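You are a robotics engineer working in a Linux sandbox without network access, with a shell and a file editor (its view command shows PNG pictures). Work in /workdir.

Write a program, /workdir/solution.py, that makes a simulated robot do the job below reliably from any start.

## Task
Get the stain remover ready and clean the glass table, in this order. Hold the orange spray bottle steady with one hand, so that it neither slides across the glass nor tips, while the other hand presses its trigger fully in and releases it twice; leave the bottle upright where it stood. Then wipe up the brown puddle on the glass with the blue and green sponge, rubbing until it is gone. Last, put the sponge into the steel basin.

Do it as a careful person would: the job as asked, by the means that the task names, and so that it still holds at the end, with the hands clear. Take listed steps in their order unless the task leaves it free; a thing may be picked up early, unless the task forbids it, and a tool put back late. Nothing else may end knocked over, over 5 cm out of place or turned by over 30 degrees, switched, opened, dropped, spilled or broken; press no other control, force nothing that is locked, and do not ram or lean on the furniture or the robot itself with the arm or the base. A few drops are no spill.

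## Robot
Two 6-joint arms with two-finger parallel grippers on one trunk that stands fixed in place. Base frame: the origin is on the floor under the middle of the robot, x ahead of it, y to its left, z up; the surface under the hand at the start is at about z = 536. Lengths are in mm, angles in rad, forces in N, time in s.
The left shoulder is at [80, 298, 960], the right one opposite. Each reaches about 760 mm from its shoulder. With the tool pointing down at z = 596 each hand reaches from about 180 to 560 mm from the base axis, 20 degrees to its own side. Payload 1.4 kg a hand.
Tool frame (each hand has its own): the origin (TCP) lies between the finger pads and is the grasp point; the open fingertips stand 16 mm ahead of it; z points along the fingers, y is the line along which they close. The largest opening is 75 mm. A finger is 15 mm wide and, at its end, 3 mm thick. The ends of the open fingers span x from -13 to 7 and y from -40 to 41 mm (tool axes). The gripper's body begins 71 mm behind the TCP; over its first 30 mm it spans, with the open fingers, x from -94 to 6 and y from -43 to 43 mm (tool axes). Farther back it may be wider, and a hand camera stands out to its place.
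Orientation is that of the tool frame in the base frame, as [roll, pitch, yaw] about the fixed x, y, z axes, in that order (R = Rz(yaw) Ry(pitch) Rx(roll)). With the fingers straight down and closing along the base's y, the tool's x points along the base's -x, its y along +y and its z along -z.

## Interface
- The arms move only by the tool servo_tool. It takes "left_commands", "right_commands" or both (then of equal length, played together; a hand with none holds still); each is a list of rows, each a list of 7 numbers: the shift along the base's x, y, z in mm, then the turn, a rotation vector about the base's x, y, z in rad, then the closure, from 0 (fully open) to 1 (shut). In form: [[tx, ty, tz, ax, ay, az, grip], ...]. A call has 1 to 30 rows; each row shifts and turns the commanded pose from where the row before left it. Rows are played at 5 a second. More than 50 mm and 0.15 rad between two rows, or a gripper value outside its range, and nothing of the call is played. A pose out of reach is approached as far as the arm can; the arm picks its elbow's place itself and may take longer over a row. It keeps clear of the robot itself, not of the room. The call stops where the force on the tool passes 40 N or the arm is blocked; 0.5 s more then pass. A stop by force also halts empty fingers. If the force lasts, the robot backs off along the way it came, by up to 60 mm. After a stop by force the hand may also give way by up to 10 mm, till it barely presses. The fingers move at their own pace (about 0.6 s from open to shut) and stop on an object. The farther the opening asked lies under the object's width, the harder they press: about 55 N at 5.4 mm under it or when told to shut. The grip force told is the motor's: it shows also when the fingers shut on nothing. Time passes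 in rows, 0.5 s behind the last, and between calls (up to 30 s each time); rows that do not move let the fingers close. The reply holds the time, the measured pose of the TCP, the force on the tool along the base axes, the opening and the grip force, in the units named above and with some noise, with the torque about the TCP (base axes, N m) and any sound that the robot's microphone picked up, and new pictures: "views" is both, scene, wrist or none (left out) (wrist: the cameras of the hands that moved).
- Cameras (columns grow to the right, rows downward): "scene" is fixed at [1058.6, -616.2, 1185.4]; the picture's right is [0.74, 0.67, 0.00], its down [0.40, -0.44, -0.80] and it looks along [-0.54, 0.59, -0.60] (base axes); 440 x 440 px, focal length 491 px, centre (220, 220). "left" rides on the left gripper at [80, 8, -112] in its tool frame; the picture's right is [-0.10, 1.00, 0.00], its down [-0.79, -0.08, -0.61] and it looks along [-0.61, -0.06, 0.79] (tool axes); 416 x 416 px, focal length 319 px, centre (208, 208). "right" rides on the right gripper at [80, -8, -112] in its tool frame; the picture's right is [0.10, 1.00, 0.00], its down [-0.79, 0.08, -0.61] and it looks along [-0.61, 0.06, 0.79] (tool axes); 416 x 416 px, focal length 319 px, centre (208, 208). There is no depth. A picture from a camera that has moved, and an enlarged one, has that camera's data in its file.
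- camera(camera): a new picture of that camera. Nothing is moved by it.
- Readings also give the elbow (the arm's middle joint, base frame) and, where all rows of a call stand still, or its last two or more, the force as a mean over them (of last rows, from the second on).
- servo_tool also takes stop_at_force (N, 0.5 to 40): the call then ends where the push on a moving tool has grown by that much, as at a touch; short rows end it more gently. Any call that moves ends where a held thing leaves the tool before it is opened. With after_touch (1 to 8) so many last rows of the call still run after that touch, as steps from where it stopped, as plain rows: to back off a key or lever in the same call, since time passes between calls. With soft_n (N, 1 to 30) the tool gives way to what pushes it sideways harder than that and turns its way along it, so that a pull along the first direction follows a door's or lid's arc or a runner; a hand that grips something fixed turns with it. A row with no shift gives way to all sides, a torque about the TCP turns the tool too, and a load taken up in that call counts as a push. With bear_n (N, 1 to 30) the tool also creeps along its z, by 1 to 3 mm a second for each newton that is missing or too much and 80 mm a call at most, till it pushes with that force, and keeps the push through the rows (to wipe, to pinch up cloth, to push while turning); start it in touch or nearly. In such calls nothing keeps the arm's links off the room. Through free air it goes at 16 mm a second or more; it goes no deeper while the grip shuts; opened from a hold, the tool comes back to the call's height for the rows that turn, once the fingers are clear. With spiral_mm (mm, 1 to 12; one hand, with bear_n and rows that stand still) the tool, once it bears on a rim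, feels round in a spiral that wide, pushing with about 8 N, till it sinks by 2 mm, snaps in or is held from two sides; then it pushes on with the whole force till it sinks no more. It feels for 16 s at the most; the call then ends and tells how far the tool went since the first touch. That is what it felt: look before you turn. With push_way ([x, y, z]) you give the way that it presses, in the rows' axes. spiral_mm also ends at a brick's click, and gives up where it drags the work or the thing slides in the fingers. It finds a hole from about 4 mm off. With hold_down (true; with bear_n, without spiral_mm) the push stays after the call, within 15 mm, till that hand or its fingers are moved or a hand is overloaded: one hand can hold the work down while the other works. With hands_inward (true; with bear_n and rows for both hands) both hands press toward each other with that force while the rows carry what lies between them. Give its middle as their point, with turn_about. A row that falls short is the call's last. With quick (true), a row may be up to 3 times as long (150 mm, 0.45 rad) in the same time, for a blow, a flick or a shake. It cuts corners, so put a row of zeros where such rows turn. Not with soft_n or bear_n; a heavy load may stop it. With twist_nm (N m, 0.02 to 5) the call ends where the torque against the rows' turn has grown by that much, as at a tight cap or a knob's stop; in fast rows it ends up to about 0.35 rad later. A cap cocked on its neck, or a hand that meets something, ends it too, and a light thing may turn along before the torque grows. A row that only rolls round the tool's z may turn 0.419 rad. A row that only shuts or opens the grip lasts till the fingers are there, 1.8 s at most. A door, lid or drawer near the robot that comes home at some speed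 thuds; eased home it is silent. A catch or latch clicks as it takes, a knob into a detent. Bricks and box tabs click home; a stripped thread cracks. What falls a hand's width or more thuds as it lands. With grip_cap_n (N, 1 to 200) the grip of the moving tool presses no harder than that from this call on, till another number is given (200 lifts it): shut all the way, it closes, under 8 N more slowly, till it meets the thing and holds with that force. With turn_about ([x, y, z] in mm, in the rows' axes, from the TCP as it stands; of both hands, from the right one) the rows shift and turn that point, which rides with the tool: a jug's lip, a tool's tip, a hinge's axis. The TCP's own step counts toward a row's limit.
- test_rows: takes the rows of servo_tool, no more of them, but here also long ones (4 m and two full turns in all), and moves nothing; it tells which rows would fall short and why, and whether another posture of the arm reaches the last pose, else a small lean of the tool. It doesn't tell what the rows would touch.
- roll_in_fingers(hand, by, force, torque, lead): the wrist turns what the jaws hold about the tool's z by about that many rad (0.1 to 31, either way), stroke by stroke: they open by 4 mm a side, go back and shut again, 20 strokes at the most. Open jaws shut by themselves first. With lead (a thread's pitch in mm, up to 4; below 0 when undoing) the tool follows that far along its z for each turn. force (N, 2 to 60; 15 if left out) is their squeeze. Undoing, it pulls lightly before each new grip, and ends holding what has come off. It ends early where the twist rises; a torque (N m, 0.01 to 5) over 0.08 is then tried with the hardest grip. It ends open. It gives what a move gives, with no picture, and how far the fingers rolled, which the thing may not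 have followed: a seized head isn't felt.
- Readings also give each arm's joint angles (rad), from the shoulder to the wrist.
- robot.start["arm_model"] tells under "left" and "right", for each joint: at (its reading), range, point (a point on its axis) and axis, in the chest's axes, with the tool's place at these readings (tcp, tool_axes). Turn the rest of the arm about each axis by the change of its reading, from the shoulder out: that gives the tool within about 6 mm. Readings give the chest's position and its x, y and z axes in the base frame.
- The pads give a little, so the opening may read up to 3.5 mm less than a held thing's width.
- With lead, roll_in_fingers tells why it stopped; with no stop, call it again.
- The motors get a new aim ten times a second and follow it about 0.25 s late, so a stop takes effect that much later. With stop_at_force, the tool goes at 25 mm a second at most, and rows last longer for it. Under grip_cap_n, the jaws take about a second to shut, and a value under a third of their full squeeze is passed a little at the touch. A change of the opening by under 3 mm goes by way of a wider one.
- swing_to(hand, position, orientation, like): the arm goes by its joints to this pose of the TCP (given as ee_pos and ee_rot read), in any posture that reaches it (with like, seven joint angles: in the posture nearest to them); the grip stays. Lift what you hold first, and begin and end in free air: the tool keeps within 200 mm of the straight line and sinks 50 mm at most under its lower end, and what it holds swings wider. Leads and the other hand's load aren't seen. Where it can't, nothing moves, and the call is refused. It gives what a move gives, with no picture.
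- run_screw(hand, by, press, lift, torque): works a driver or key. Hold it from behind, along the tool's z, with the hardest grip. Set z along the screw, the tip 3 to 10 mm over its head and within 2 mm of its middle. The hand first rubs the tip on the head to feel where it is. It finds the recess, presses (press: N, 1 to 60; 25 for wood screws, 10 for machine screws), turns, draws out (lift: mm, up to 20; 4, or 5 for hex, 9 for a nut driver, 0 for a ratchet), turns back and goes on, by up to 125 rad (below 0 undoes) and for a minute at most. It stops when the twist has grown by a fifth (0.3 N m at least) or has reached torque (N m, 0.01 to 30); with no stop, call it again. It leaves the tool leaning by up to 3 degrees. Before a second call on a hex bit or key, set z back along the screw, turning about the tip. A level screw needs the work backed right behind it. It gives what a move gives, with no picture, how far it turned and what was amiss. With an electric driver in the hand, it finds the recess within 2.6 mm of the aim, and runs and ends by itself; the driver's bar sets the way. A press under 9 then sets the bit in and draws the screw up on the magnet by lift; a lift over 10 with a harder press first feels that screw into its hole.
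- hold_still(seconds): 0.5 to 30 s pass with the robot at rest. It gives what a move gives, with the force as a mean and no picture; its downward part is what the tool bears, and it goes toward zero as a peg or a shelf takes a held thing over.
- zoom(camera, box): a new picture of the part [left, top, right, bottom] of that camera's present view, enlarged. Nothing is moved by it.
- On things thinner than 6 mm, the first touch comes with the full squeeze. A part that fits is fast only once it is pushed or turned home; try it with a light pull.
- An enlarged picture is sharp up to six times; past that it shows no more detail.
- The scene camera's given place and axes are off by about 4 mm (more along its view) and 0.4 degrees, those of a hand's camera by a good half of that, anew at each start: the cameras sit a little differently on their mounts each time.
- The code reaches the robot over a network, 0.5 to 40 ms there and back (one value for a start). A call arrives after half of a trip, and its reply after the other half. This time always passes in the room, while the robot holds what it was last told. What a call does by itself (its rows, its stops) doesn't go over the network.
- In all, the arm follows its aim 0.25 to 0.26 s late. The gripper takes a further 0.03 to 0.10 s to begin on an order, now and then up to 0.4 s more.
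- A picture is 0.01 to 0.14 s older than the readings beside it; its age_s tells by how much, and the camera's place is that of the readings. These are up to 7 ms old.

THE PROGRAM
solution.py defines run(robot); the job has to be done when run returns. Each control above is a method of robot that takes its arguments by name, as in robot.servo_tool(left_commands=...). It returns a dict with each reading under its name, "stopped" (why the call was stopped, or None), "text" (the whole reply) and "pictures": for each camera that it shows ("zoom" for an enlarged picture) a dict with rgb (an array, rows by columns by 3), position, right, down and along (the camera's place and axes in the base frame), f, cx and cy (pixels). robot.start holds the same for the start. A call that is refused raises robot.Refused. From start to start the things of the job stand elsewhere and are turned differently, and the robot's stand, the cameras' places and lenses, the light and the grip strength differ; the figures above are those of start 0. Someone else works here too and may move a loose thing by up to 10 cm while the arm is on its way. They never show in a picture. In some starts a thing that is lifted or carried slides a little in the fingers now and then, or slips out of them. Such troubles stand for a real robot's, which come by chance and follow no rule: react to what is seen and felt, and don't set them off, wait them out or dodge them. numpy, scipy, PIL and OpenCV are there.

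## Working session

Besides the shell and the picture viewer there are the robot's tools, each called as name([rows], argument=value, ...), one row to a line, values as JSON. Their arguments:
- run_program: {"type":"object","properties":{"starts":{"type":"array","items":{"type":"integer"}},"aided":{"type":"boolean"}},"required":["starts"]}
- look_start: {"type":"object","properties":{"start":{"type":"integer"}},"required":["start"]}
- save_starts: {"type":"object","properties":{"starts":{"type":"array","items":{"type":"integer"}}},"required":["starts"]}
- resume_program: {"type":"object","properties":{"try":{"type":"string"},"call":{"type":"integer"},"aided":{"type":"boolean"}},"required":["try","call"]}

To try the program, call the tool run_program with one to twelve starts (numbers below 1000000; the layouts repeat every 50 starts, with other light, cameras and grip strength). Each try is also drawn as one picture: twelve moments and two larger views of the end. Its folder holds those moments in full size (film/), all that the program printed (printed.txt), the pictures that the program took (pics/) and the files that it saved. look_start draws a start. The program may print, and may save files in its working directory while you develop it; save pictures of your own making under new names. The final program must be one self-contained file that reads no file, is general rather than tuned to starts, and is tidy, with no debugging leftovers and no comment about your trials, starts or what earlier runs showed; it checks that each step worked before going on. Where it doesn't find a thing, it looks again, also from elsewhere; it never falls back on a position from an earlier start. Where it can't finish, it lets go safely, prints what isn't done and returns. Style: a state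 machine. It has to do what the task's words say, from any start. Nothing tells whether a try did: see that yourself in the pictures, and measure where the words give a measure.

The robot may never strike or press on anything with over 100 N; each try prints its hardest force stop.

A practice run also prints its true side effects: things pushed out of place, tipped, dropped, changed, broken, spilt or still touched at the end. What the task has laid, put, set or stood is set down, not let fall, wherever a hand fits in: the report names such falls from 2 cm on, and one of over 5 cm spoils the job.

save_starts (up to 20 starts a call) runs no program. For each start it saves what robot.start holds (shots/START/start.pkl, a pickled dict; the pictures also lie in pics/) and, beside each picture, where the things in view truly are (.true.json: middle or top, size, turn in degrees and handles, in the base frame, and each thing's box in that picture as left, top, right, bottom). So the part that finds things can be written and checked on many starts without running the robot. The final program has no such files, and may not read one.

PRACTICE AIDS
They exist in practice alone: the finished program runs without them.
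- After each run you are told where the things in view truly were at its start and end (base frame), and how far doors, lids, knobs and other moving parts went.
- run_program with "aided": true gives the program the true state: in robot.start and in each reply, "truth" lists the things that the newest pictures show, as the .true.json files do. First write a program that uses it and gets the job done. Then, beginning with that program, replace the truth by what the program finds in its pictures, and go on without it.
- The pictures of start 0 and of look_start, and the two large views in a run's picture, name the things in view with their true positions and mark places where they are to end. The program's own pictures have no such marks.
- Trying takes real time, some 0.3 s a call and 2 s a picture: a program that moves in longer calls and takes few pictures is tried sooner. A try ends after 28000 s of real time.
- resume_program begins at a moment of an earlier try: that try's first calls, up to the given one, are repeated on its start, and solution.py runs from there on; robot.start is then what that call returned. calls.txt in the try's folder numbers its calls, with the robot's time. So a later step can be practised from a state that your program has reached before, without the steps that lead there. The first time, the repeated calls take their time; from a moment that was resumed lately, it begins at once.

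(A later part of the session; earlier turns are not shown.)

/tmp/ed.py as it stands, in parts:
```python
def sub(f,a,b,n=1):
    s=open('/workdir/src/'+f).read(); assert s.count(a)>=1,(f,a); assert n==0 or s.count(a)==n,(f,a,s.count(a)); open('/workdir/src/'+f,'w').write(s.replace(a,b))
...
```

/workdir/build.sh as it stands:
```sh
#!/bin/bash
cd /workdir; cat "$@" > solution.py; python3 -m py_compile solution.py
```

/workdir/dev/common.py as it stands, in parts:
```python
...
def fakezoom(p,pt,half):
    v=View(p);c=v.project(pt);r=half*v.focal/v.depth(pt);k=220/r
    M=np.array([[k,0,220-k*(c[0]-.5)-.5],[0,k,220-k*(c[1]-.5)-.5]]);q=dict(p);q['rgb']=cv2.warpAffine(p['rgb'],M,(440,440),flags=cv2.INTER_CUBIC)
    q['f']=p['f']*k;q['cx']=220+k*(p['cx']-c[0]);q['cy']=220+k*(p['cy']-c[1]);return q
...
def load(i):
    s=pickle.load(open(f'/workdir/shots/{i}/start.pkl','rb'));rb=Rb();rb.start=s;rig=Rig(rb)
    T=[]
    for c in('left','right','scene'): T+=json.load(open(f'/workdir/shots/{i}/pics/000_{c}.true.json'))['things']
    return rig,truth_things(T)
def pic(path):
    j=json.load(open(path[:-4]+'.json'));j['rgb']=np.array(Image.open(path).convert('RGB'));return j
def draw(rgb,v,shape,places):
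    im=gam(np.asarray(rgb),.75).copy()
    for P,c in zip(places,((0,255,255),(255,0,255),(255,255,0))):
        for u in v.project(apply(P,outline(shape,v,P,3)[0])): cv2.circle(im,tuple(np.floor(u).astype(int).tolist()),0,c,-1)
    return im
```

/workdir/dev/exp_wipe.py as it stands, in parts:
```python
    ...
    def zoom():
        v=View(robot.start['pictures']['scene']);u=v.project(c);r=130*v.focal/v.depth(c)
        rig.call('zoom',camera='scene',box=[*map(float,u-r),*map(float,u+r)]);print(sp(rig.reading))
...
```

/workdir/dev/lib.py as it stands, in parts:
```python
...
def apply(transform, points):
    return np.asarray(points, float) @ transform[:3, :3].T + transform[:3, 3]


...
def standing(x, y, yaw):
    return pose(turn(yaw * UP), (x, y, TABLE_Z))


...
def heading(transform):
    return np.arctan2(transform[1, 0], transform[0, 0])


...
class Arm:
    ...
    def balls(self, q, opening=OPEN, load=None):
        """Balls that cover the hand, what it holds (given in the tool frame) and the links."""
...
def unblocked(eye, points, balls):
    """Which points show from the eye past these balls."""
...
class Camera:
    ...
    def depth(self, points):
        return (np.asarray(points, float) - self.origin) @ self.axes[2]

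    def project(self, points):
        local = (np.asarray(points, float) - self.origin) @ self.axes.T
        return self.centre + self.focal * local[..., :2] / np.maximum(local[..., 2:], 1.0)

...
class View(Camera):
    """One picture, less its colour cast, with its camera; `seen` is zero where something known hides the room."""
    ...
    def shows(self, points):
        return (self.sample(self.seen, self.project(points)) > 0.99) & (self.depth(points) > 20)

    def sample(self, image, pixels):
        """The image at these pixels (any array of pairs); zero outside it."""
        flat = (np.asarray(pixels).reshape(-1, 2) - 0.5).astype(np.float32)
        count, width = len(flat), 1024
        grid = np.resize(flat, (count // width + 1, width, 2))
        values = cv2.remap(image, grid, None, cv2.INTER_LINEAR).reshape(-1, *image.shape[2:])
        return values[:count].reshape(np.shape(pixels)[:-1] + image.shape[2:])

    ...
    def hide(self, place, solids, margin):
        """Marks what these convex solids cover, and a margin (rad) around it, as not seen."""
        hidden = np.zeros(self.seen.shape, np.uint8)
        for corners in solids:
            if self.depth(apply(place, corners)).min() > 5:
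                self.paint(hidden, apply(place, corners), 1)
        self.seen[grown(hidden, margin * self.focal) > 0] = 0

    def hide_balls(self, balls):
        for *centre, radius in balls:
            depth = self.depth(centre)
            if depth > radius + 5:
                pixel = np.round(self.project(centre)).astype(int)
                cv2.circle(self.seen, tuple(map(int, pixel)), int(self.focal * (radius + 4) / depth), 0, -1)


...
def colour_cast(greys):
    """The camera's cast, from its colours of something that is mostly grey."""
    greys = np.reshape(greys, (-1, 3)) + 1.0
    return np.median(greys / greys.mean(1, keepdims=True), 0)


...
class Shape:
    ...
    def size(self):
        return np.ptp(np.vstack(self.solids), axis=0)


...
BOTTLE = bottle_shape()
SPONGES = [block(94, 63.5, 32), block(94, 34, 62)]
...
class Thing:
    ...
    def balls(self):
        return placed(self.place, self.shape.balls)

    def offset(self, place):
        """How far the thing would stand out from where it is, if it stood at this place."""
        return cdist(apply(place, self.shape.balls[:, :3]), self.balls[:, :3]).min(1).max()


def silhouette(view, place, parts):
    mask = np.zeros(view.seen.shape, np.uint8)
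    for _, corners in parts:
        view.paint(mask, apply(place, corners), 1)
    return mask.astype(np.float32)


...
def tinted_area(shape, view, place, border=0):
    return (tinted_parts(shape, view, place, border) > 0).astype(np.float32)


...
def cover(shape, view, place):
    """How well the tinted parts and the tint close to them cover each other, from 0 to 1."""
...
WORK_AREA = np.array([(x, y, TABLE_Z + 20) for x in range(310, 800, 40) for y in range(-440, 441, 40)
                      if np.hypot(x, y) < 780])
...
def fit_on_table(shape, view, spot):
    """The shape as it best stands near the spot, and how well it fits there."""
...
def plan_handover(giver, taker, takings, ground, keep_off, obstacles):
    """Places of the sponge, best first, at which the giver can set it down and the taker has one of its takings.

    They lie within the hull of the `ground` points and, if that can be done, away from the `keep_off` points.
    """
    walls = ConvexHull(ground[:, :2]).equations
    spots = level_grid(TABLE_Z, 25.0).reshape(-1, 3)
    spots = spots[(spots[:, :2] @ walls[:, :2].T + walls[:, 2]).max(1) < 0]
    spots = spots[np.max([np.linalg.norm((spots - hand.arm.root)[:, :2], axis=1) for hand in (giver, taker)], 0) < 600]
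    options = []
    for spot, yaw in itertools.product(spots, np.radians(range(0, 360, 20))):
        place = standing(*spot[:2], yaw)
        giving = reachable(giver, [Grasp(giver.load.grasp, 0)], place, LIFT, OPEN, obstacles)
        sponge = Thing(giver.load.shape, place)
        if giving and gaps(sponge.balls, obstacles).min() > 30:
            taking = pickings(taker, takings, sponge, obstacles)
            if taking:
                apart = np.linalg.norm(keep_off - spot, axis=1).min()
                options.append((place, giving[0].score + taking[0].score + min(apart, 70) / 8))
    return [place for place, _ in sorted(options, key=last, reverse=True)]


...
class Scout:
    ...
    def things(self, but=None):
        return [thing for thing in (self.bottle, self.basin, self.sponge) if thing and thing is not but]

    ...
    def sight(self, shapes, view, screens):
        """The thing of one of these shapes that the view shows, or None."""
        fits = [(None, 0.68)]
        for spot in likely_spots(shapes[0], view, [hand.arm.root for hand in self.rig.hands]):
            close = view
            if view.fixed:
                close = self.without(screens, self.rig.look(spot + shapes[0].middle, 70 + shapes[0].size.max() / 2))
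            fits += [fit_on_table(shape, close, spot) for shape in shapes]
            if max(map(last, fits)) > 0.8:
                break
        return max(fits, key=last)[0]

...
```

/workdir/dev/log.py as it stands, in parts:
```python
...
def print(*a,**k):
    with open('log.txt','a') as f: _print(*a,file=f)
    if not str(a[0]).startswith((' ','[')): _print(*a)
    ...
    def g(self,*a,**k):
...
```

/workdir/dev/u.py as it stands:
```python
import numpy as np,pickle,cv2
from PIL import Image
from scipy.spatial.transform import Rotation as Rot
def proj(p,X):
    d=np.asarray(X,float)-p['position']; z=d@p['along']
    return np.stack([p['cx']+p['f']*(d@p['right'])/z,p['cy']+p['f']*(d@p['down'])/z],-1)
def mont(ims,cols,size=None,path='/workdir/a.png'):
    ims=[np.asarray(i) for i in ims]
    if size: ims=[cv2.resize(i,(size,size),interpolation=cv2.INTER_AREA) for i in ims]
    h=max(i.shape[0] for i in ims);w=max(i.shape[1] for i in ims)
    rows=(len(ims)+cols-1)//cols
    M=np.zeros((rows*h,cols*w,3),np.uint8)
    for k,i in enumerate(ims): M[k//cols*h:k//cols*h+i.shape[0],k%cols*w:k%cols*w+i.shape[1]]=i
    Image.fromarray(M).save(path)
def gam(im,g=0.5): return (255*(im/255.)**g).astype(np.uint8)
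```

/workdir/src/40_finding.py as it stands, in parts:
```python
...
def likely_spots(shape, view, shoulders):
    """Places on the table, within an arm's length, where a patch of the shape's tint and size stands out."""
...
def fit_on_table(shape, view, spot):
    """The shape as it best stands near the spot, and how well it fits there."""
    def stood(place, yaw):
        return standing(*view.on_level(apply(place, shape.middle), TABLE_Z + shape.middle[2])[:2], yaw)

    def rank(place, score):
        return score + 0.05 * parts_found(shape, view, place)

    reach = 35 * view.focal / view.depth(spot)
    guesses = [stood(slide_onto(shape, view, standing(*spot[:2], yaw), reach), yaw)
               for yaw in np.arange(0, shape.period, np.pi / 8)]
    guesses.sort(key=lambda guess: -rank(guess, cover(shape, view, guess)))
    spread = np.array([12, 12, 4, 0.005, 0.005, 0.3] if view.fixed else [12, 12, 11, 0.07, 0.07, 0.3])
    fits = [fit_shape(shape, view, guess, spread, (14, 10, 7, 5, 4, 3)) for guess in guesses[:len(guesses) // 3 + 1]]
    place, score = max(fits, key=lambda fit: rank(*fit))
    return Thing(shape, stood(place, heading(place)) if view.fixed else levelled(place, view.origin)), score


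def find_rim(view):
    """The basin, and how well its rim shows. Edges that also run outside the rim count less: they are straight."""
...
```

View /workdir/a.png

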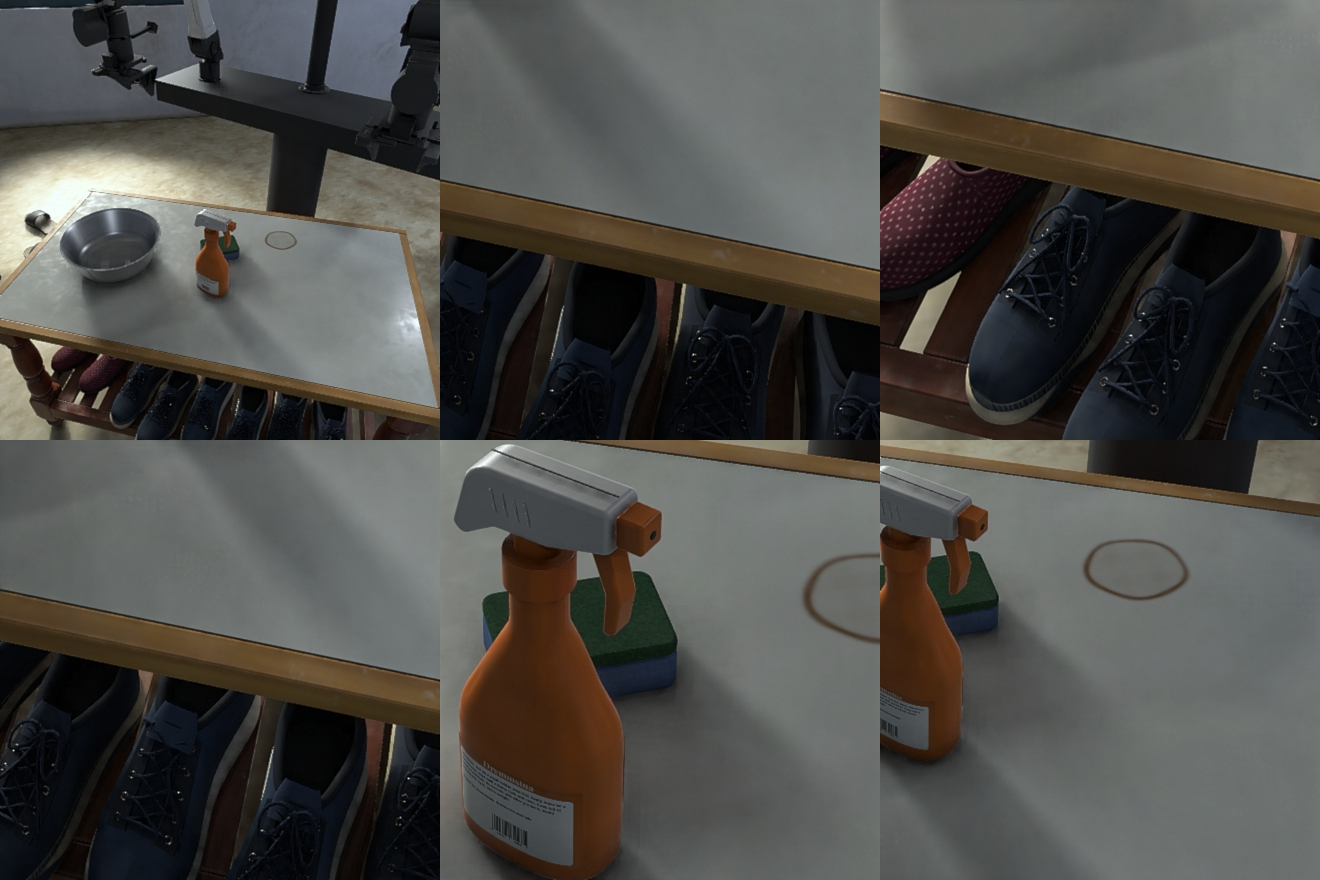

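```bash
cd /workdir/dev; cat ../src/[0-9]* > lib.py; cat > t_occ.py <<'E'
from common import *
import lib
R='/workdir/runs/081_start923/pics/'
p0=pic(R+'000_scene.png');cam=View(p0);cast=colour_cast(cam.sample(cam.colour,cam.project(WORK_AREA)))
b,sc=fit_on_table(BOTTLE,View(pic(R+'100_zoom.png'),cast,True),np.array([514,38,536.]));print(b.place[:3,3],sc)
v=View(pic(R+'153_zoom.png'),cast,True);v.hide(b.place,BOTTLE.solids,6/v.depth(b.middle))
_f=lib.fit_shape;out=[]
def f(shape,view,g,*a):
    r=_f(shape,view,g,*a);print(g[:2,3],round(np.degrees(heading(g))),'cover',round(cover(shape,view,g),2),'->',r[0][:3,3],round(np.degrees(heading(r[0]))),round(r[1],2),round(cover(shape,view,r[0]),2));out.append(r[0]);return r
lib.fit_shape=f
fit_on_table(SPONGES[0],v,np.array([390,-10,536.]))
print('true guesses')
for yaw in range(0,180,15): f(SPONGES[0],v,standing(402,-20,np.radians(yaw)),np.array([12,12,4,.005,.005,.3]),(14,10,7,5,4,3))
im=draw((v.colour*(0.5+0.5*v.seen[...,None])).astype(np.uint8),v,SPONGES[0],out[:3])
mont([im,(np.dstack([v.tints['blue-green']*v.seen]*3)*255).astype(np.uint8)],2)
E
python3 t_occ.py
```

```text
[514.  38. 536.] 0.8497699255463462
[378. -21.] 45 cover 0.44 -> [380. -22. 536.] 49 0.72 0.45
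[401. -20.] 135 cover 0.42 -> [402. -20. 536.] 139 0.71 0.43
[385. -20.] 68 cover 0.38 -> [381. -21. 536.] 49 0.72 0.44
true guesses
[402. -20.] 0 cover 0.24 -> [405. -15. 535.] -2 0.25 0.31
[402. -20.] 15 cover 0.2 -> [406. -16. 535.] 18 0.17 0.22
[402. -20.] 30 cover 0.16 -> [403. -21. 536.] 29 0.1 0.14
[402. -20.] 45 cover 0.22 -> [402. -20. 536.] 45 0.11 0.22
[402. -20.] 60 cover 0.3 -> [383. -20. 538.] 49 0.72 0.44
[402. -20.] 75 cover 0.38 -> [402. -20. 537.] 76 0.51 0.38
[402. -20.] 90 cover 0.37 -> [402. -20. 536.] 76 0.51 0.38
[402. -20.] 105 cover 0.35 -> [406. -18. 535.] 102 0.28 0.35
[402. -20.] 120 cover 0.34 -> [403. -20. 536.] 139 0.71 0.43
[402. -20.] 135 cover 0.42 -> [402. -20. 536.] 139 0.71 0.43
[402. -20.] 150 cover 0.37 -> [403. -20. 536.] 139 0.71 0.43
[402. -20.] 165 cover 0.31 -> [409. -17. 535.] 157 0.43 0.37
```

View /workdir/a.png

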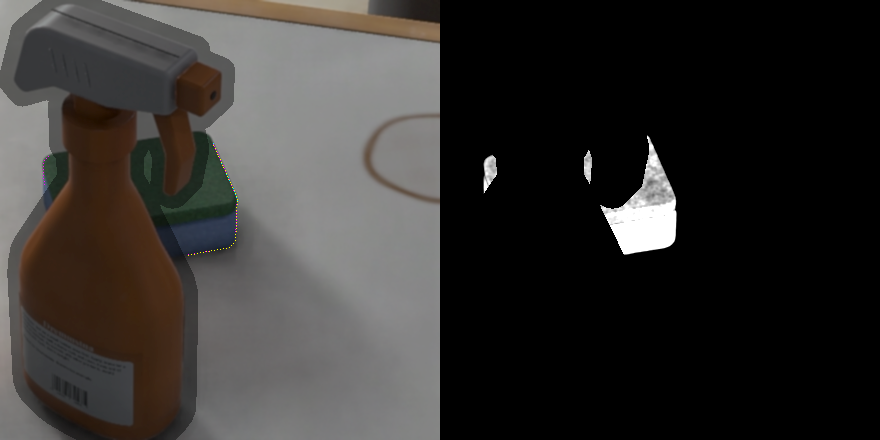

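```bash
cd /workdir/dev; cat > t_occ2.py <<'E'
from common import *
import glob,re
from multiprocessing import Pool
def one(d):
    rng=np.random.default_rng(1);out=[]
    p0=pic(d+'/pics/000_scene.png');cam=View(p0);cast=colour_cast(cam.sample(cam.colour,cam.project(WORK_AREA)))
    _,T=load(int(d.split('start')[1])%50)
    for name,n in(('sponge',22),('bottle',10)):
        t=T[name];best=None
        for f in sorted(glob.glob(d+'/pics/*zoom.png'))[:7]:
            v=View(pic(f),cast,True)
            if np.linalg.norm(v.project(t.middle)-220)<70: best=f;break
        if not best: continue
        ref,sc=fit_on_table(t.shape,View(pic(best),cast,True),t.place[:3,3])
        if sc<0.8: continue
        for k in range(n):
            v=View(pic(best),cast,True);c=v.project(apply(ref.place,(0,0,t.shape.size[2]/2)));px=v.focal/v.depth(ref.middle)*t.shape.size.max()/94
            a=rng.uniform(0,6.3);u=np.array([np.cos(a),np.sin(a)]);w=np.array([-u[1],u[0]]);o=c+u*rng.uniform(0,45)*px
            cv2.line(v.seen,tuple((o-w*600).astype(int).tolist()),tuple((o+w*600).astype(int).tolist()),0,int(rng.uniform(25,85)*px))
            th,s=fit_on_table(t.shape,v,t.place[:3,3]+[*rng.normal(0,8,2),0]);m=tinted_area(t.shape,v,th.place)
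            out.append((name,float((m*v.seen).sum()/m.sum()),s,ref.offset(th.place)))
    return out
with Pool(2) as P: R=sum(P.map(one,sorted(glob.glob('/workdir/runs/081_start*'))),[])
for name in('sponge','bottle'):
    A=np.array([r[1:] for r in R if r[0]==name])
    for lo in np.arange(0.1,1,0.1):
        B=A[(A[:,0]>=lo)&(A[:,0]<lo+.1)];ok=B[B[:,1]>0.68]
        print(name,round(lo,1),len(B),'accepted',len(ok),'wrong',(ok[:,2]>8).sum(),[(round(a,2),round(b)) for a,b in ok[ok[:,2]>8][:,1:].tolist()])
E
time python3 t_occ2.py
```

```text
sponge 0.1 14 accepted 9 wrong 1 [(0.69, 30)]
sponge 0.2 9 accepted 8 wrong 0 []
sponge 0.3 32 accepted 31 wrong 0 []
sponge 0.4 36 accepted 36 wrong 1 [(0.72, 29)]
sponge 0.5 51 accepted 50 wrong 0 []
sponge 0.6 30 accepted 30 wrong 0 []
sponge 0.7 33 accepted 33 wrong 0 []
sponge 0.8 9 accepted 9 wrong 0 []
sponge 0.9 0 accepted 0 wrong 0 []
bottle 0.1 14 accepted 0 wrong 0 []
bottle 0.2 3 accepted 3 wrong 0 []
bottle 0.3 6 accepted 5 wrong 0 []
bottle 0.4 6 accepted 6 wrong 0 []
bottle 0.5 8 accepted 8 wrong 0 []
bottle 0.6 1 accepted 1 wrong 0 []
bottle 0.7 7 accepted 7 wrong 1 [(0.82, 30)]
bottle 0.8 18 accepted 18 wrong 1 [(0.81, 30)]
bottle 0.9 9 accepted 9 wrong 0 []
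real	0m30.232s
user	0m58.445s
sys	0m0.239s
```

```bash
cd /workdir; PYTHONPATH=/tmp python3 - <<'E'
from ed import sub, between
sub('40_finding.py','''    """The shape as it best stands near the spot, and how well it fits there."""''','''    """The shape as it best stands near the spot, and how well it fits; not at all if its turn cannot be told."""''')
sub('40_finding.py','''    place, score = max(fits, key=lambda fit: rank(*fit))
''','''    place, score = max(fits, key=lambda fit: rank(*fit))
    top = silhouette(view, place, shape.parts[shape.lower:])
    if (top * view.seen).sum() <= 0.5 * top.sum():
        score = 0.0
''')
sub('62_sponge.py','''    They lie within the hull of the `ground` points and, if that can be done, away from the `keep_off` points.''','''    They lie within the hull of the `ground` points; best in the scene camera's sight and off the `keep_off` points.''')
sub('62_sponge.py','''                options.append((place, giving[0].score + taking[0].score + min(apart, 70) / 8))''','''                shown = unblocked(giver.rig.camera.origin, sponge.balls[:, :3], obstacles + [0, 0, 0, 15]).mean()
                options.append((place, giving[0].score + taking[0].score + min(apart, 70) / 8 + 4 * shown))''')
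sub('65_scout.py','''        fits = [(None, 0.68)]
        for spot in likely_spots(shapes[0], view, [hand.arm.root for hand in self.rig.hands]):
''','''        fits = [(None, 0.68)]
        known = [thing.place[:3, 3] for thing in self.things()
                 if thing.shape.tint == shapes[0].tint and view.shows(thing.balls[:, :3]).any()]
        for spot in known + likely_spots(shapes[0], view, [hand.arm.root for hand in self.rig.hands]):
''')
sub('65_scout.py','''"""The thing of one of these shapes that the view shows, or None."""''','''"""The thing of one of these shapes that the view shows, or None. Its last place is looked at first."""''')
E
awk 'length>120' src/*; cd dev; cat ../src/[0-9]* > lib.py; cat > t_mv.py <<'E'
# a moved thing: zoom is centred on the stale place; is a wrong fit ever > 0.8?
from common import *
from multiprocessing import Pool
import os
def one(i):
    rig,T=load(i);rng=np.random.default_rng(i);p=rig.robot.start['pictures']['scene'];out=[]
    for name in('sponge','bottle'):
        if name not in T: continue
        t=T[name];half=70+t.shape.size.max()/2
        def fit(spot):
            v=View(fakezoom(p,spot+t.shape.middle,half),rig.cast,True)
            for h in rig.hands: v.hide_balls(h.balls()+[0,0,0,6])
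            return fit_on_table(t.shape,v,spot)
        ref,sc=fit(t.place[:3,3])
        if sc<0.75: continue
        for d in(25,45,65,90):
            a=rng.uniform(0,6.3);th,s=fit(t.place[:3,3]+d*np.array([np.cos(a),np.sin(a),0]));out.append((name,i,d,round(s,2),round(ref.offset(th.place))))
    return out
with Pool(2) as P: R=sum(P.map(one,[i for i in sorted(map(int,os.listdir('../shots')))][:70]),[])
print(len(R),sum(r[3]>0.68 for r in R),[r for r in R if r[3]>0.66 and r[4]>6])
E
time python3 t_mv.py
```

```text
480 279 [('bottle', 604, 45, 0.76, 30)]
real	1m36.043s
user	3m1.905s
sys	0m0.985s
```

```bash
cd /workdir; ./build.sh src/[0-9]* dev/log.py; cat summ.py | head -40
```

```text
import json,pickle,numpy as np,sys,glob
from PIL import Image
ids=sorted(int(p.split('/')[1]) for p in glob.glob('shots/*'))
for i in ids:
    T={}
    for c in ['scene','left','right']:
        for t in json.load(open(f'shots/{i}/pics/000_{c}.true.json'))['things']: T.setdefault(t['name'],t)
    s=pickle.load(open(f'shots/{i}/start.pkl','rb'))
    b=T.get('small spray bottle',{});tr=T.get('small spray bottle trigger',{});sp=T.get('sponge',{});ba=T.get('steel basin',{})
    print(i,'B',b.get('centre'),b.get('size'),b.get('yaw'),b.get('foot_top_z'),'T',tr.get('handles'),tr.get('pivot'),'S',sp.get('centre'),'Ba',ba.get('centre'),ba.get('size'),[k for k in T if k not in('small spray bottle','small spray bottle trigger','sponge','steel basin')], s['pictures']['scene']['position'])
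for k in range(0,len(ids),12):
    im=Image.new('RGB',(440*4,440*3))
    for j,i in enumerate(ids[k:k+12]):
        im.paste(Image.open(f'shots/{i}/pics/000_scene.png'),(440*(j%4),440*(j//4)))
    im.save(f'm{k//12}.png')
```

run_program(starts=[923,1000,1001,1003,1005,1006,1007,1008,1011,1012,1013,1015])

```text
start 923: the program ran to its end; ended at 214 s after 157 calls; force stops 0; side effects: none; picture: runs/082_start923/film.png
truly, at the start (base frame, mm): small spray bottle middle [517.0, 49.0, 648.0], turned -90.0 degrees; small spray bottle trigger middle [517.0, 79.0, 716.0], turned to -0.0 degrees (shut 0.0, open 20.0); sponge middle [414.0, 334.0, 552.0]; steel basin middle [578.0, -229.0, 575.0], turned 128.0 degrees
truly, at the end (base frame, mm): small spray bottle middle [516.0, 49.0, 648.0], turned -89.0 degrees; small spray bottle trigger middle [516.0, 79.0, 716.0], turned to -0.0 degrees (shut 0.0, open 20.0); sponge middle [554.0, -223.0, 556.0]; steel basin middle [578.0, -229.0, 575.0], turned 128.0 degrees
truly, parts that move: small spray bottle trigger turns from 0 (shut) to 20 (open) degrees: -0 at the start, -0 to 20 on the way, -0 at the end
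The job is done.

start 1000: the program ran to its end; ended at 208 s after 170 calls; force stops 0; side effects: none; picture: runs/082_start1000/film.png
truly, at the start (base frame, mm): small spray bottle middle [575.0, 165.0, 648.0], turned -177.0 degrees; small spray bottle trigger middle [605.0, 167.0, 716.0], turned to -0.0 degrees (shut 0.0, open 20.0); sponge middle [509.0, 298.0, 552.0]; steel basin middle [723.0, -215.0, 575.0], turned 119.0 degrees
truly, at the end (base frame, mm): small spray bottle middle [573.0, 167.0, 648.0], turned -176.0 degrees; small spray bottle trigger middle [603.0, 169.0, 716.0], turned to -0.0 degrees (shut 0.0, open 20.0); sponge middle [695.0, -216.0, 556.0]; steel basin middle [723.0, -215.0, 575.0], turned 119.0 degrees
truly, parts that move: small spray bottle trigger turns from 0 (shut) to 20 (open) degrees: -0 at the start, -0 to 20 on the way, -0 at the end
The job is done.

start 1001: the program ran to its end; ended at 218 s after 152 calls; force stops 0; side effects: none; picture: runs/082_start1001/film.png
truly, at the start (base frame, mm): small spray bottle middle [434.0, -18.0, 648.0], turned 135.0 degrees; small spray bottle trigger middle [456.0, -40.0, 716.0], turned to -0.0 degrees (shut 0.0, open 20.0); sponge middle [524.0, 149.0, 552.0]; steel basin middle [487.0, -317.0, 575.0], turned -162.0 degrees
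truly, at the end (base frame, mm): small spray bottle middle [434.0, -19.0, 648.0], turned 136.0 degrees; small spray bottle trigger middle [456.0, -40.0, 716.0], turned to -0.0 degrees (shut 0.0, open 20.0); sponge middle [467.0, -313.0, 556.0]; steel basin middle [487.0, -317.0, 575.0], turned -162.0 degrees
truly, parts that move: small spray bottle trigger turns from 0 (shut) to 20 (open) degrees: -0 at the start, -0 to 20 on the way, -0 at the end
The job is done.

start 1003: the program ran to its end; ended at 209 s after 162 calls; force stops 0; side effects: none; picture: runs/082_start1003/film.png
truly, at the start (base frame, mm): small spray bottle middle [479.0, -30.0, 648.0], turned 169.0 degrees; small spray bottle trigger middle [509.0, -36.0, 716.0], turned to -0.0 degrees (shut 0.0, open 20.0); sponge middle [553.0, 191.0, 552.0]; steel basin middle [530.0, -336.0, 575.0], turned -67.0 degrees
truly, at the end (base frame, mm): small spray bottle middle [481.0, -31.0, 648.0], turned 169.0 degrees; small spray bottle trigger middle [511.0, -37.0, 716.0], turned to -0.0 degrees (shut 0.0, open 20.0); sponge middle [524.0, -319.0, 556.0]; steel basin middle [530.0, -336.0, 575.0], turned -67.0 degrees
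truly, parts that move: small spray bottle trigger turns from 0 (shut) to 20 (open) degrees: -0 at the start, -0 to 20 on the way, -0 at the end
The job is done.

start 1005: the program ran to its end; ended at 206 s after 154 calls; force stops 0; side effects: none; picture: runs/082_start1005/film.png
truly, at the start (base frame, mm): small spray bottle middle [508.0, -33.0, 648.0], turned -51.0 degrees; small spray bottle trigger middle [489.0, -9.0, 716.0], turned to -0.0 degrees (shut 0.0, open 20.0); sponge middle [537.0, 186.0, 552.0]; steel basin middle [678.0, -243.0, 575.0], turned 69.0 degrees
truly, at the end (base frame, mm): small spray bottle middle [509.0, -36.0, 648.0], turned -52.0 degrees; small spray bottle trigger middle [490.0, -12.0, 716.0], turned to -0.0 degrees (shut 0.0, open 20.0); sponge middle [653.0, -230.0, 557.0]; steel basin middle [678.0, -243.0, 575.0], turned 69.0 degrees
truly, parts that move: small spray bottle trigger turns from 0 (shut) to 20 (open) degrees: -0 at the start, -0 to 20 on the way, -0 at the end
The job is done.

start 1006: the program ran to its end; ended at 208 s after 176 calls; force stops 0; side effects: sponge was let fall 2 cm into its place; picture: runs/082_start1006/film.png
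truly, at the start (base frame, mm): small spray bottle middle [565.0, -3.0, 648.0], turned 93.0 degrees; small spray bottle trigger middle [566.0, -33.0, 716.0], turned to -0.0 degrees (shut 0.0, open 20.0); sponge middle [568.0, 272.0, 552.0]; steel basin middle [740.0, -244.0, 575.0], turned -120.0 degrees
truly, at the end (base frame, mm): small spray bottle middle [563.0, -4.0, 648.0], turned 92.0 degrees; small spray bottle trigger middle [564.0, -34.0, 716.0], turned to -0.0 degrees (shut 0.0, open 20.0); sponge middle [733.0, -247.0, 556.0]; steel basin middle [740.0, -244.0, 575.0], turned -120.0 degrees
truly, parts that move: small spray bottle trigger turns from 0 (shut) to 20 (open) degrees: -0 at the start, -0 to 20 on the way, -0 at the end
The job is done.

start 1007: the program ran to its end; ended at 210 s after 174 calls; force stops 0; side effects: none; picture: runs/082_start1007/film.png
truly, at the start (base frame, mm): small spray bottle middle [518.0, -47.0, 648.0], turned -125.0 degrees; small spray bottle trigger middle [536.0, -22.0, 716.0], turned to -0.0 degrees (shut 0.0, open 20.0); sponge middle [531.0, 223.0, 552.0]; steel basin middle [658.0, -276.0, 575.0], turned 48.0 degrees
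truly, at the end (base frame, mm): small spray bottle middle [517.0, -46.0, 648.0], turned -124.0 degrees; small spray bottle trigger middle [534.0, -21.0, 716.0], turned to -0.0 degrees (shut 0.0, open 20.0); sponge middle [659.0, -274.0, 556.0]; steel basin middle [658.0, -276.0, 575.0], turned 48.0 degrees
truly, parts that move: small spray bottle trigger turns from 0 (shut) to 20 (open) degrees: -0 at the start, -0 to 20 on the way, -0 at the end
The job is done.

start 1008: the program ran to its end; ended at 95 s after 131 calls; force stops 0; side effects: sponge was laid on the spill, not wiped over it; picture: runs/082_start1008/film.png
truly, at the start (base frame, mm): small spray bottle middle [587.0, 7.0, 648.0], turned -170.0 degrees; small spray bottle trigger middle [617.0, 12.0, 716.0], turned to -0.0 degrees (shut 0.0, open 20.0); sponge middle [344.0, 296.0, 552.0]; steel basin middle [504.0, -291.0, 575.0], turned -65.0 degrees
truly, at the end (base frame, mm): small spray bottle middle [587.0, 8.0, 648.0], turned -171.0 degrees; small spray bottle trigger middle [617.0, 13.0, 716.0], turned to -0.0 degrees (shut 0.0, open 20.0); sponge middle [344.0, 296.0, 552.0]; steel basin middle [504.0, -291.0, 575.0], turned -65.0 degrees
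truly, parts that move: small spray bottle trigger turns from 0 (shut) to 20 (open) degrees: -0 at the start, -0 to 20 on the way, -0 at the end
Setback while picking up the sponge: no hand reaches the sponge
Setback while picking up the sponge: no hand reaches the sponge
Setback while picking up the sponge: no hand reaches the sponge
Setback while picking up the sponge: no hand reaches the sponge
Setback while picking up the sponge: no hand reaches the sponge
Not done: the puddle is not gone; the sponge is not in the basin.

start 1011: the program ran to its end; ended at 209 s after 150 calls; force stops 0; side effects: none; picture: runs/082_start1011/film.png
truly, at the start (base frame, mm): small spray bottle middle [489.0, 36.0, 648.0], turned -26.0 degrees; small spray bottle trigger middle [462.0, 49.0, 716.0], turned to -0.0 degrees (shut 0.0, open 20.0); sponge middle [404.0, 296.0, 552.0]; steel basin middle [525.0, -327.0, 575.0], turned -136.0 degrees
truly, at the end (base frame, mm): small spray bottle middle [488.0, 33.0, 648.0], turned -27.0 degrees; small spray bottle trigger middle [461.0, 47.0, 716.0], turned to -0.0 degrees (shut 0.0, open 20.0); sponge middle [522.0, -306.0, 556.0]; steel basin middle [525.0, -327.0, 575.0], turned -136.0 degrees
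truly, parts that move: small spray bottle trigger turns from 0 (shut) to 20 (open) degrees: -0 at the start, -0 to 20 on the way, -0 at the end
The job is done.

start 1012: the program ran to its end; ended at 212 s after 157 calls; force stops 0; side effects: none; picture: runs/082_start1012/film.png
truly, at the start (base frame, mm): small spray bottle middle [538.0, 40.0, 648.0], turned -111.0 degrees; small spray bottle trigger middle [548.0, 69.0, 716.0], turned to -0.0 degrees (shut 0.0, open 20.0); sponge middle [544.0, 285.0, 552.0]; steel basin middle [622.0, -297.0, 575.0], turned 121.0 degrees
truly, at the end (base frame, mm): small spray bottle middle [537.0, 40.0, 648.0], turned -111.0 degrees; small spray bottle trigger middle [548.0, 69.0, 716.0], turned to -0.0 degrees (shut 0.0, open 20.0); sponge middle [600.0, -291.0, 556.0]; steel basin middle [622.0, -297.0, 575.0], turned 121.0 degrees
truly, parts that move: small spray bottle trigger turns from 0 (shut) to 20 (open) degrees: -0 at the start, -0 to 20 on the way, -0 at the end
The job is done.

start 1013: the program ran to its end; ended at 215 s after 164 calls; force stops 0; side effects: none; picture: runs/082_start1013/film.png
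truly, at the start (base frame, mm): small spray bottle middle [525.0, -83.0, 648.0], turned -33.0 degrees; small spray bottle trigger middle [499.0, -66.0, 716.0], turned to -0.0 degrees (shut 0.0, open 20.0); sponge middle [530.0, 329.0, 552.0]; steel basin middle [675.0, -295.0, 575.0], turned 59.0 degrees
truly, at the end (base frame, mm): small spray bottle middle [526.0, -83.0, 648.0], turned -33.0 degrees; small spray bottle trigger middle [500.0, -66.0, 716.0], turned to -0.0 degrees (shut 0.0, open 20.0); sponge middle [685.0, -281.0, 556.0]; steel basin middle [675.0, -295.0, 575.0], turned 59.0 degrees
truly, parts that move: small spray bottle trigger turns from 0 (shut) to 20 (open) degrees: -0 at the start, -0 to 20 on the way, -0 at the end
The job is done.

start 1015: the program ran to its end; ended at 219 s after 173 calls; force stops 0; side effects: none; picture: runs/082_start1015/film.png
truly, at the start (base frame, mm): small spray bottle middle [364.0, -34.0, 648.0], turned 53.0 degrees; small spray bottle trigger middle [346.0, -58.0, 716.0], turned to -0.0 degrees (shut 0.0, open 20.0); sponge middle [369.0, 293.0, 552.0]; steel basin middle [517.0, -347.0, 575.0], turned -26.0 degrees
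truly, at the end (base frame, mm): small spray bottle middle [363.0, -34.0, 648.0], turned 53.0 degrees; small spray bottle trigger middle [345.0, -59.0, 716.0], turned to -0.0 degrees (shut 0.0, open 20.0); sponge middle [513.0, -334.0, 556.0]; steel basin middle [517.0, -347.0, 575.0], turned -26.0 degrees
truly, parts that move: small spray bottle trigger turns from 0 (shut) to 20 (open) degrees: -0 at the start, -0 to 20 on the way, -0 at the end
The job is done.
```

```bash
cd /workdir; grep -v " see \|rim " runs/082_start1008/log.txt | head -70 | cut -c1-200; cd dev;  python3 - <<'E'
from common import *
import glob
F=[f for f in sorted(glob.glob('../runs/082_start1008/pics/*.png'))][3:15]
print([f[-13:] for f in F])
mont([pic(f)['rgb'] for f in F],4)
E
```

```text
[0] t=0 survey
     [8] fit orange 224 scene [583.1   7.1] 0.83
     [12] fit blue-green 32 scene [349.4 299.1] 0.99
     [12] fit blue-green 62 scene [357.5 286.1] 0.57
[12] t=7 aim
     [16] fit orange 224 scene [583.    7.2] 0.84
     [21] fit orange 224 scene [583.    7.2] 0.84
[22] t=18 take_hold
     home right [ -9.2   0.  212.1] z [0.64, 0.0, -0.77]  room0.54 gap87
     miss [-1.   0.1  0.3] [ 0.3 -0.4 -0.2]
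    holder right 24.1 49.6
[33] t=30 reach_trigger
     home left [ 16.9   8.  156. ] z [0.0, -1.0, 0.0] (-1,  0,  0, 10) m 5.1 room0.26 gap20
     miss [-0.1  1.1  0.3] [ 0.1 -0.4 -0.1]
[53] t=43 pump
     trigger 54.1 25.9 64.8 54.1 None None
     trigger 74.9 0.1 64.8 54.1 None None
[57] t=49 pump
     trigger 54.3 26.3 64.8 54.1 None None
     trigger 74.9 0.1 64.8 54.1 None None
[60] t=55 release
   ! refused 61 swing_to was refused: it found no way there; nothing moved
     [76] fit orange 224 scene [583.    8.2] 0.84
[76] t=75 find_puddle
    stains 6888 [378.4 122.4 536. ]
[78] t=75 pick
     [82] fit blue-green 32 scene [789.9 104.5] 0.62
     [83] fit blue-green 32 scene [759.1 178.5] 0.85
[83] t=82 pick
Setback while picking up the sponge: no hand reaches the sponge
     [85] fit orange 224 scene [582.9   8.3] 0.85
[89] t=87 survey
     [91] fit orange 224 scene [582.9   8.3] 0.85
     [95] fit blue-green 32 scene [759.2 178.4] 0.83
     [95] fit blue-green 62 scene [767.4 170.2] 0.74
[95] t=87 pick
Setback while picking up the sponge: no hand reaches the sponge
     [97] fit orange 224 scene [583.    8.2] 0.84
[98] t=87 survey
     [100] fit orange 224 scene [582.9   8.3] 0.85
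     [104] fit blue-green 32 scene [759.2 178.4] 0.85
     [104] fit blue-green 62 scene [767.3 170.3] 0.76
[104] t=87 pick
Setback while picking up the sponge: no hand reaches the sponge
     [106] fit orange 224 scene [583.    8.3] 0.84
[107] t=87 survey
     [109] fit orange 224 scene [583.    8.2] 0.85
     [113] fit blue-green 32 scene [759.2 178.4] 0.86
     [113] fit blue-green 62 scene [767.4 170.2] 0.73
[113] t=87 pick
Setback while picking up the sponge: no hand reaches the sponge
     [115] fit orange 224 scene [583.    8.2] 0.84
[116] t=87 survey
     [118] fit orange 224 scene [582.9   8.3] 0.84
     [122] fit blue-green 32 scene [759.2 178.5] 0.84
     [122] fit blue-green 62 scene [767.4 170. ] 0.74
[122] t=87 pick
Setback while picking up the sponge: no hand reaches the sponge
     [124] fit orange 224 scene [583.    8.3] 0.85
[125] t=87 survey
     [127] fit orange 224 scene [582.9   8.3] 0.85
     [131] fit blue-green 32 scene [759.2 178.5] 0.86
     [131] fit blue-green 62 scene [767.4 170.1] 0.73
Not done: the puddle is not gone; the sponge is not in the basin.
['008_scene.png', '/009_zoom.png', '010_scene.png', '/011_zoom.png', '012_scene.png', '/013_zoom.png', '017_scene.png', '/018_zoom.png', '/019_left.png', '022_scene.png', '/023_zoom.png', '024_right.png']
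```

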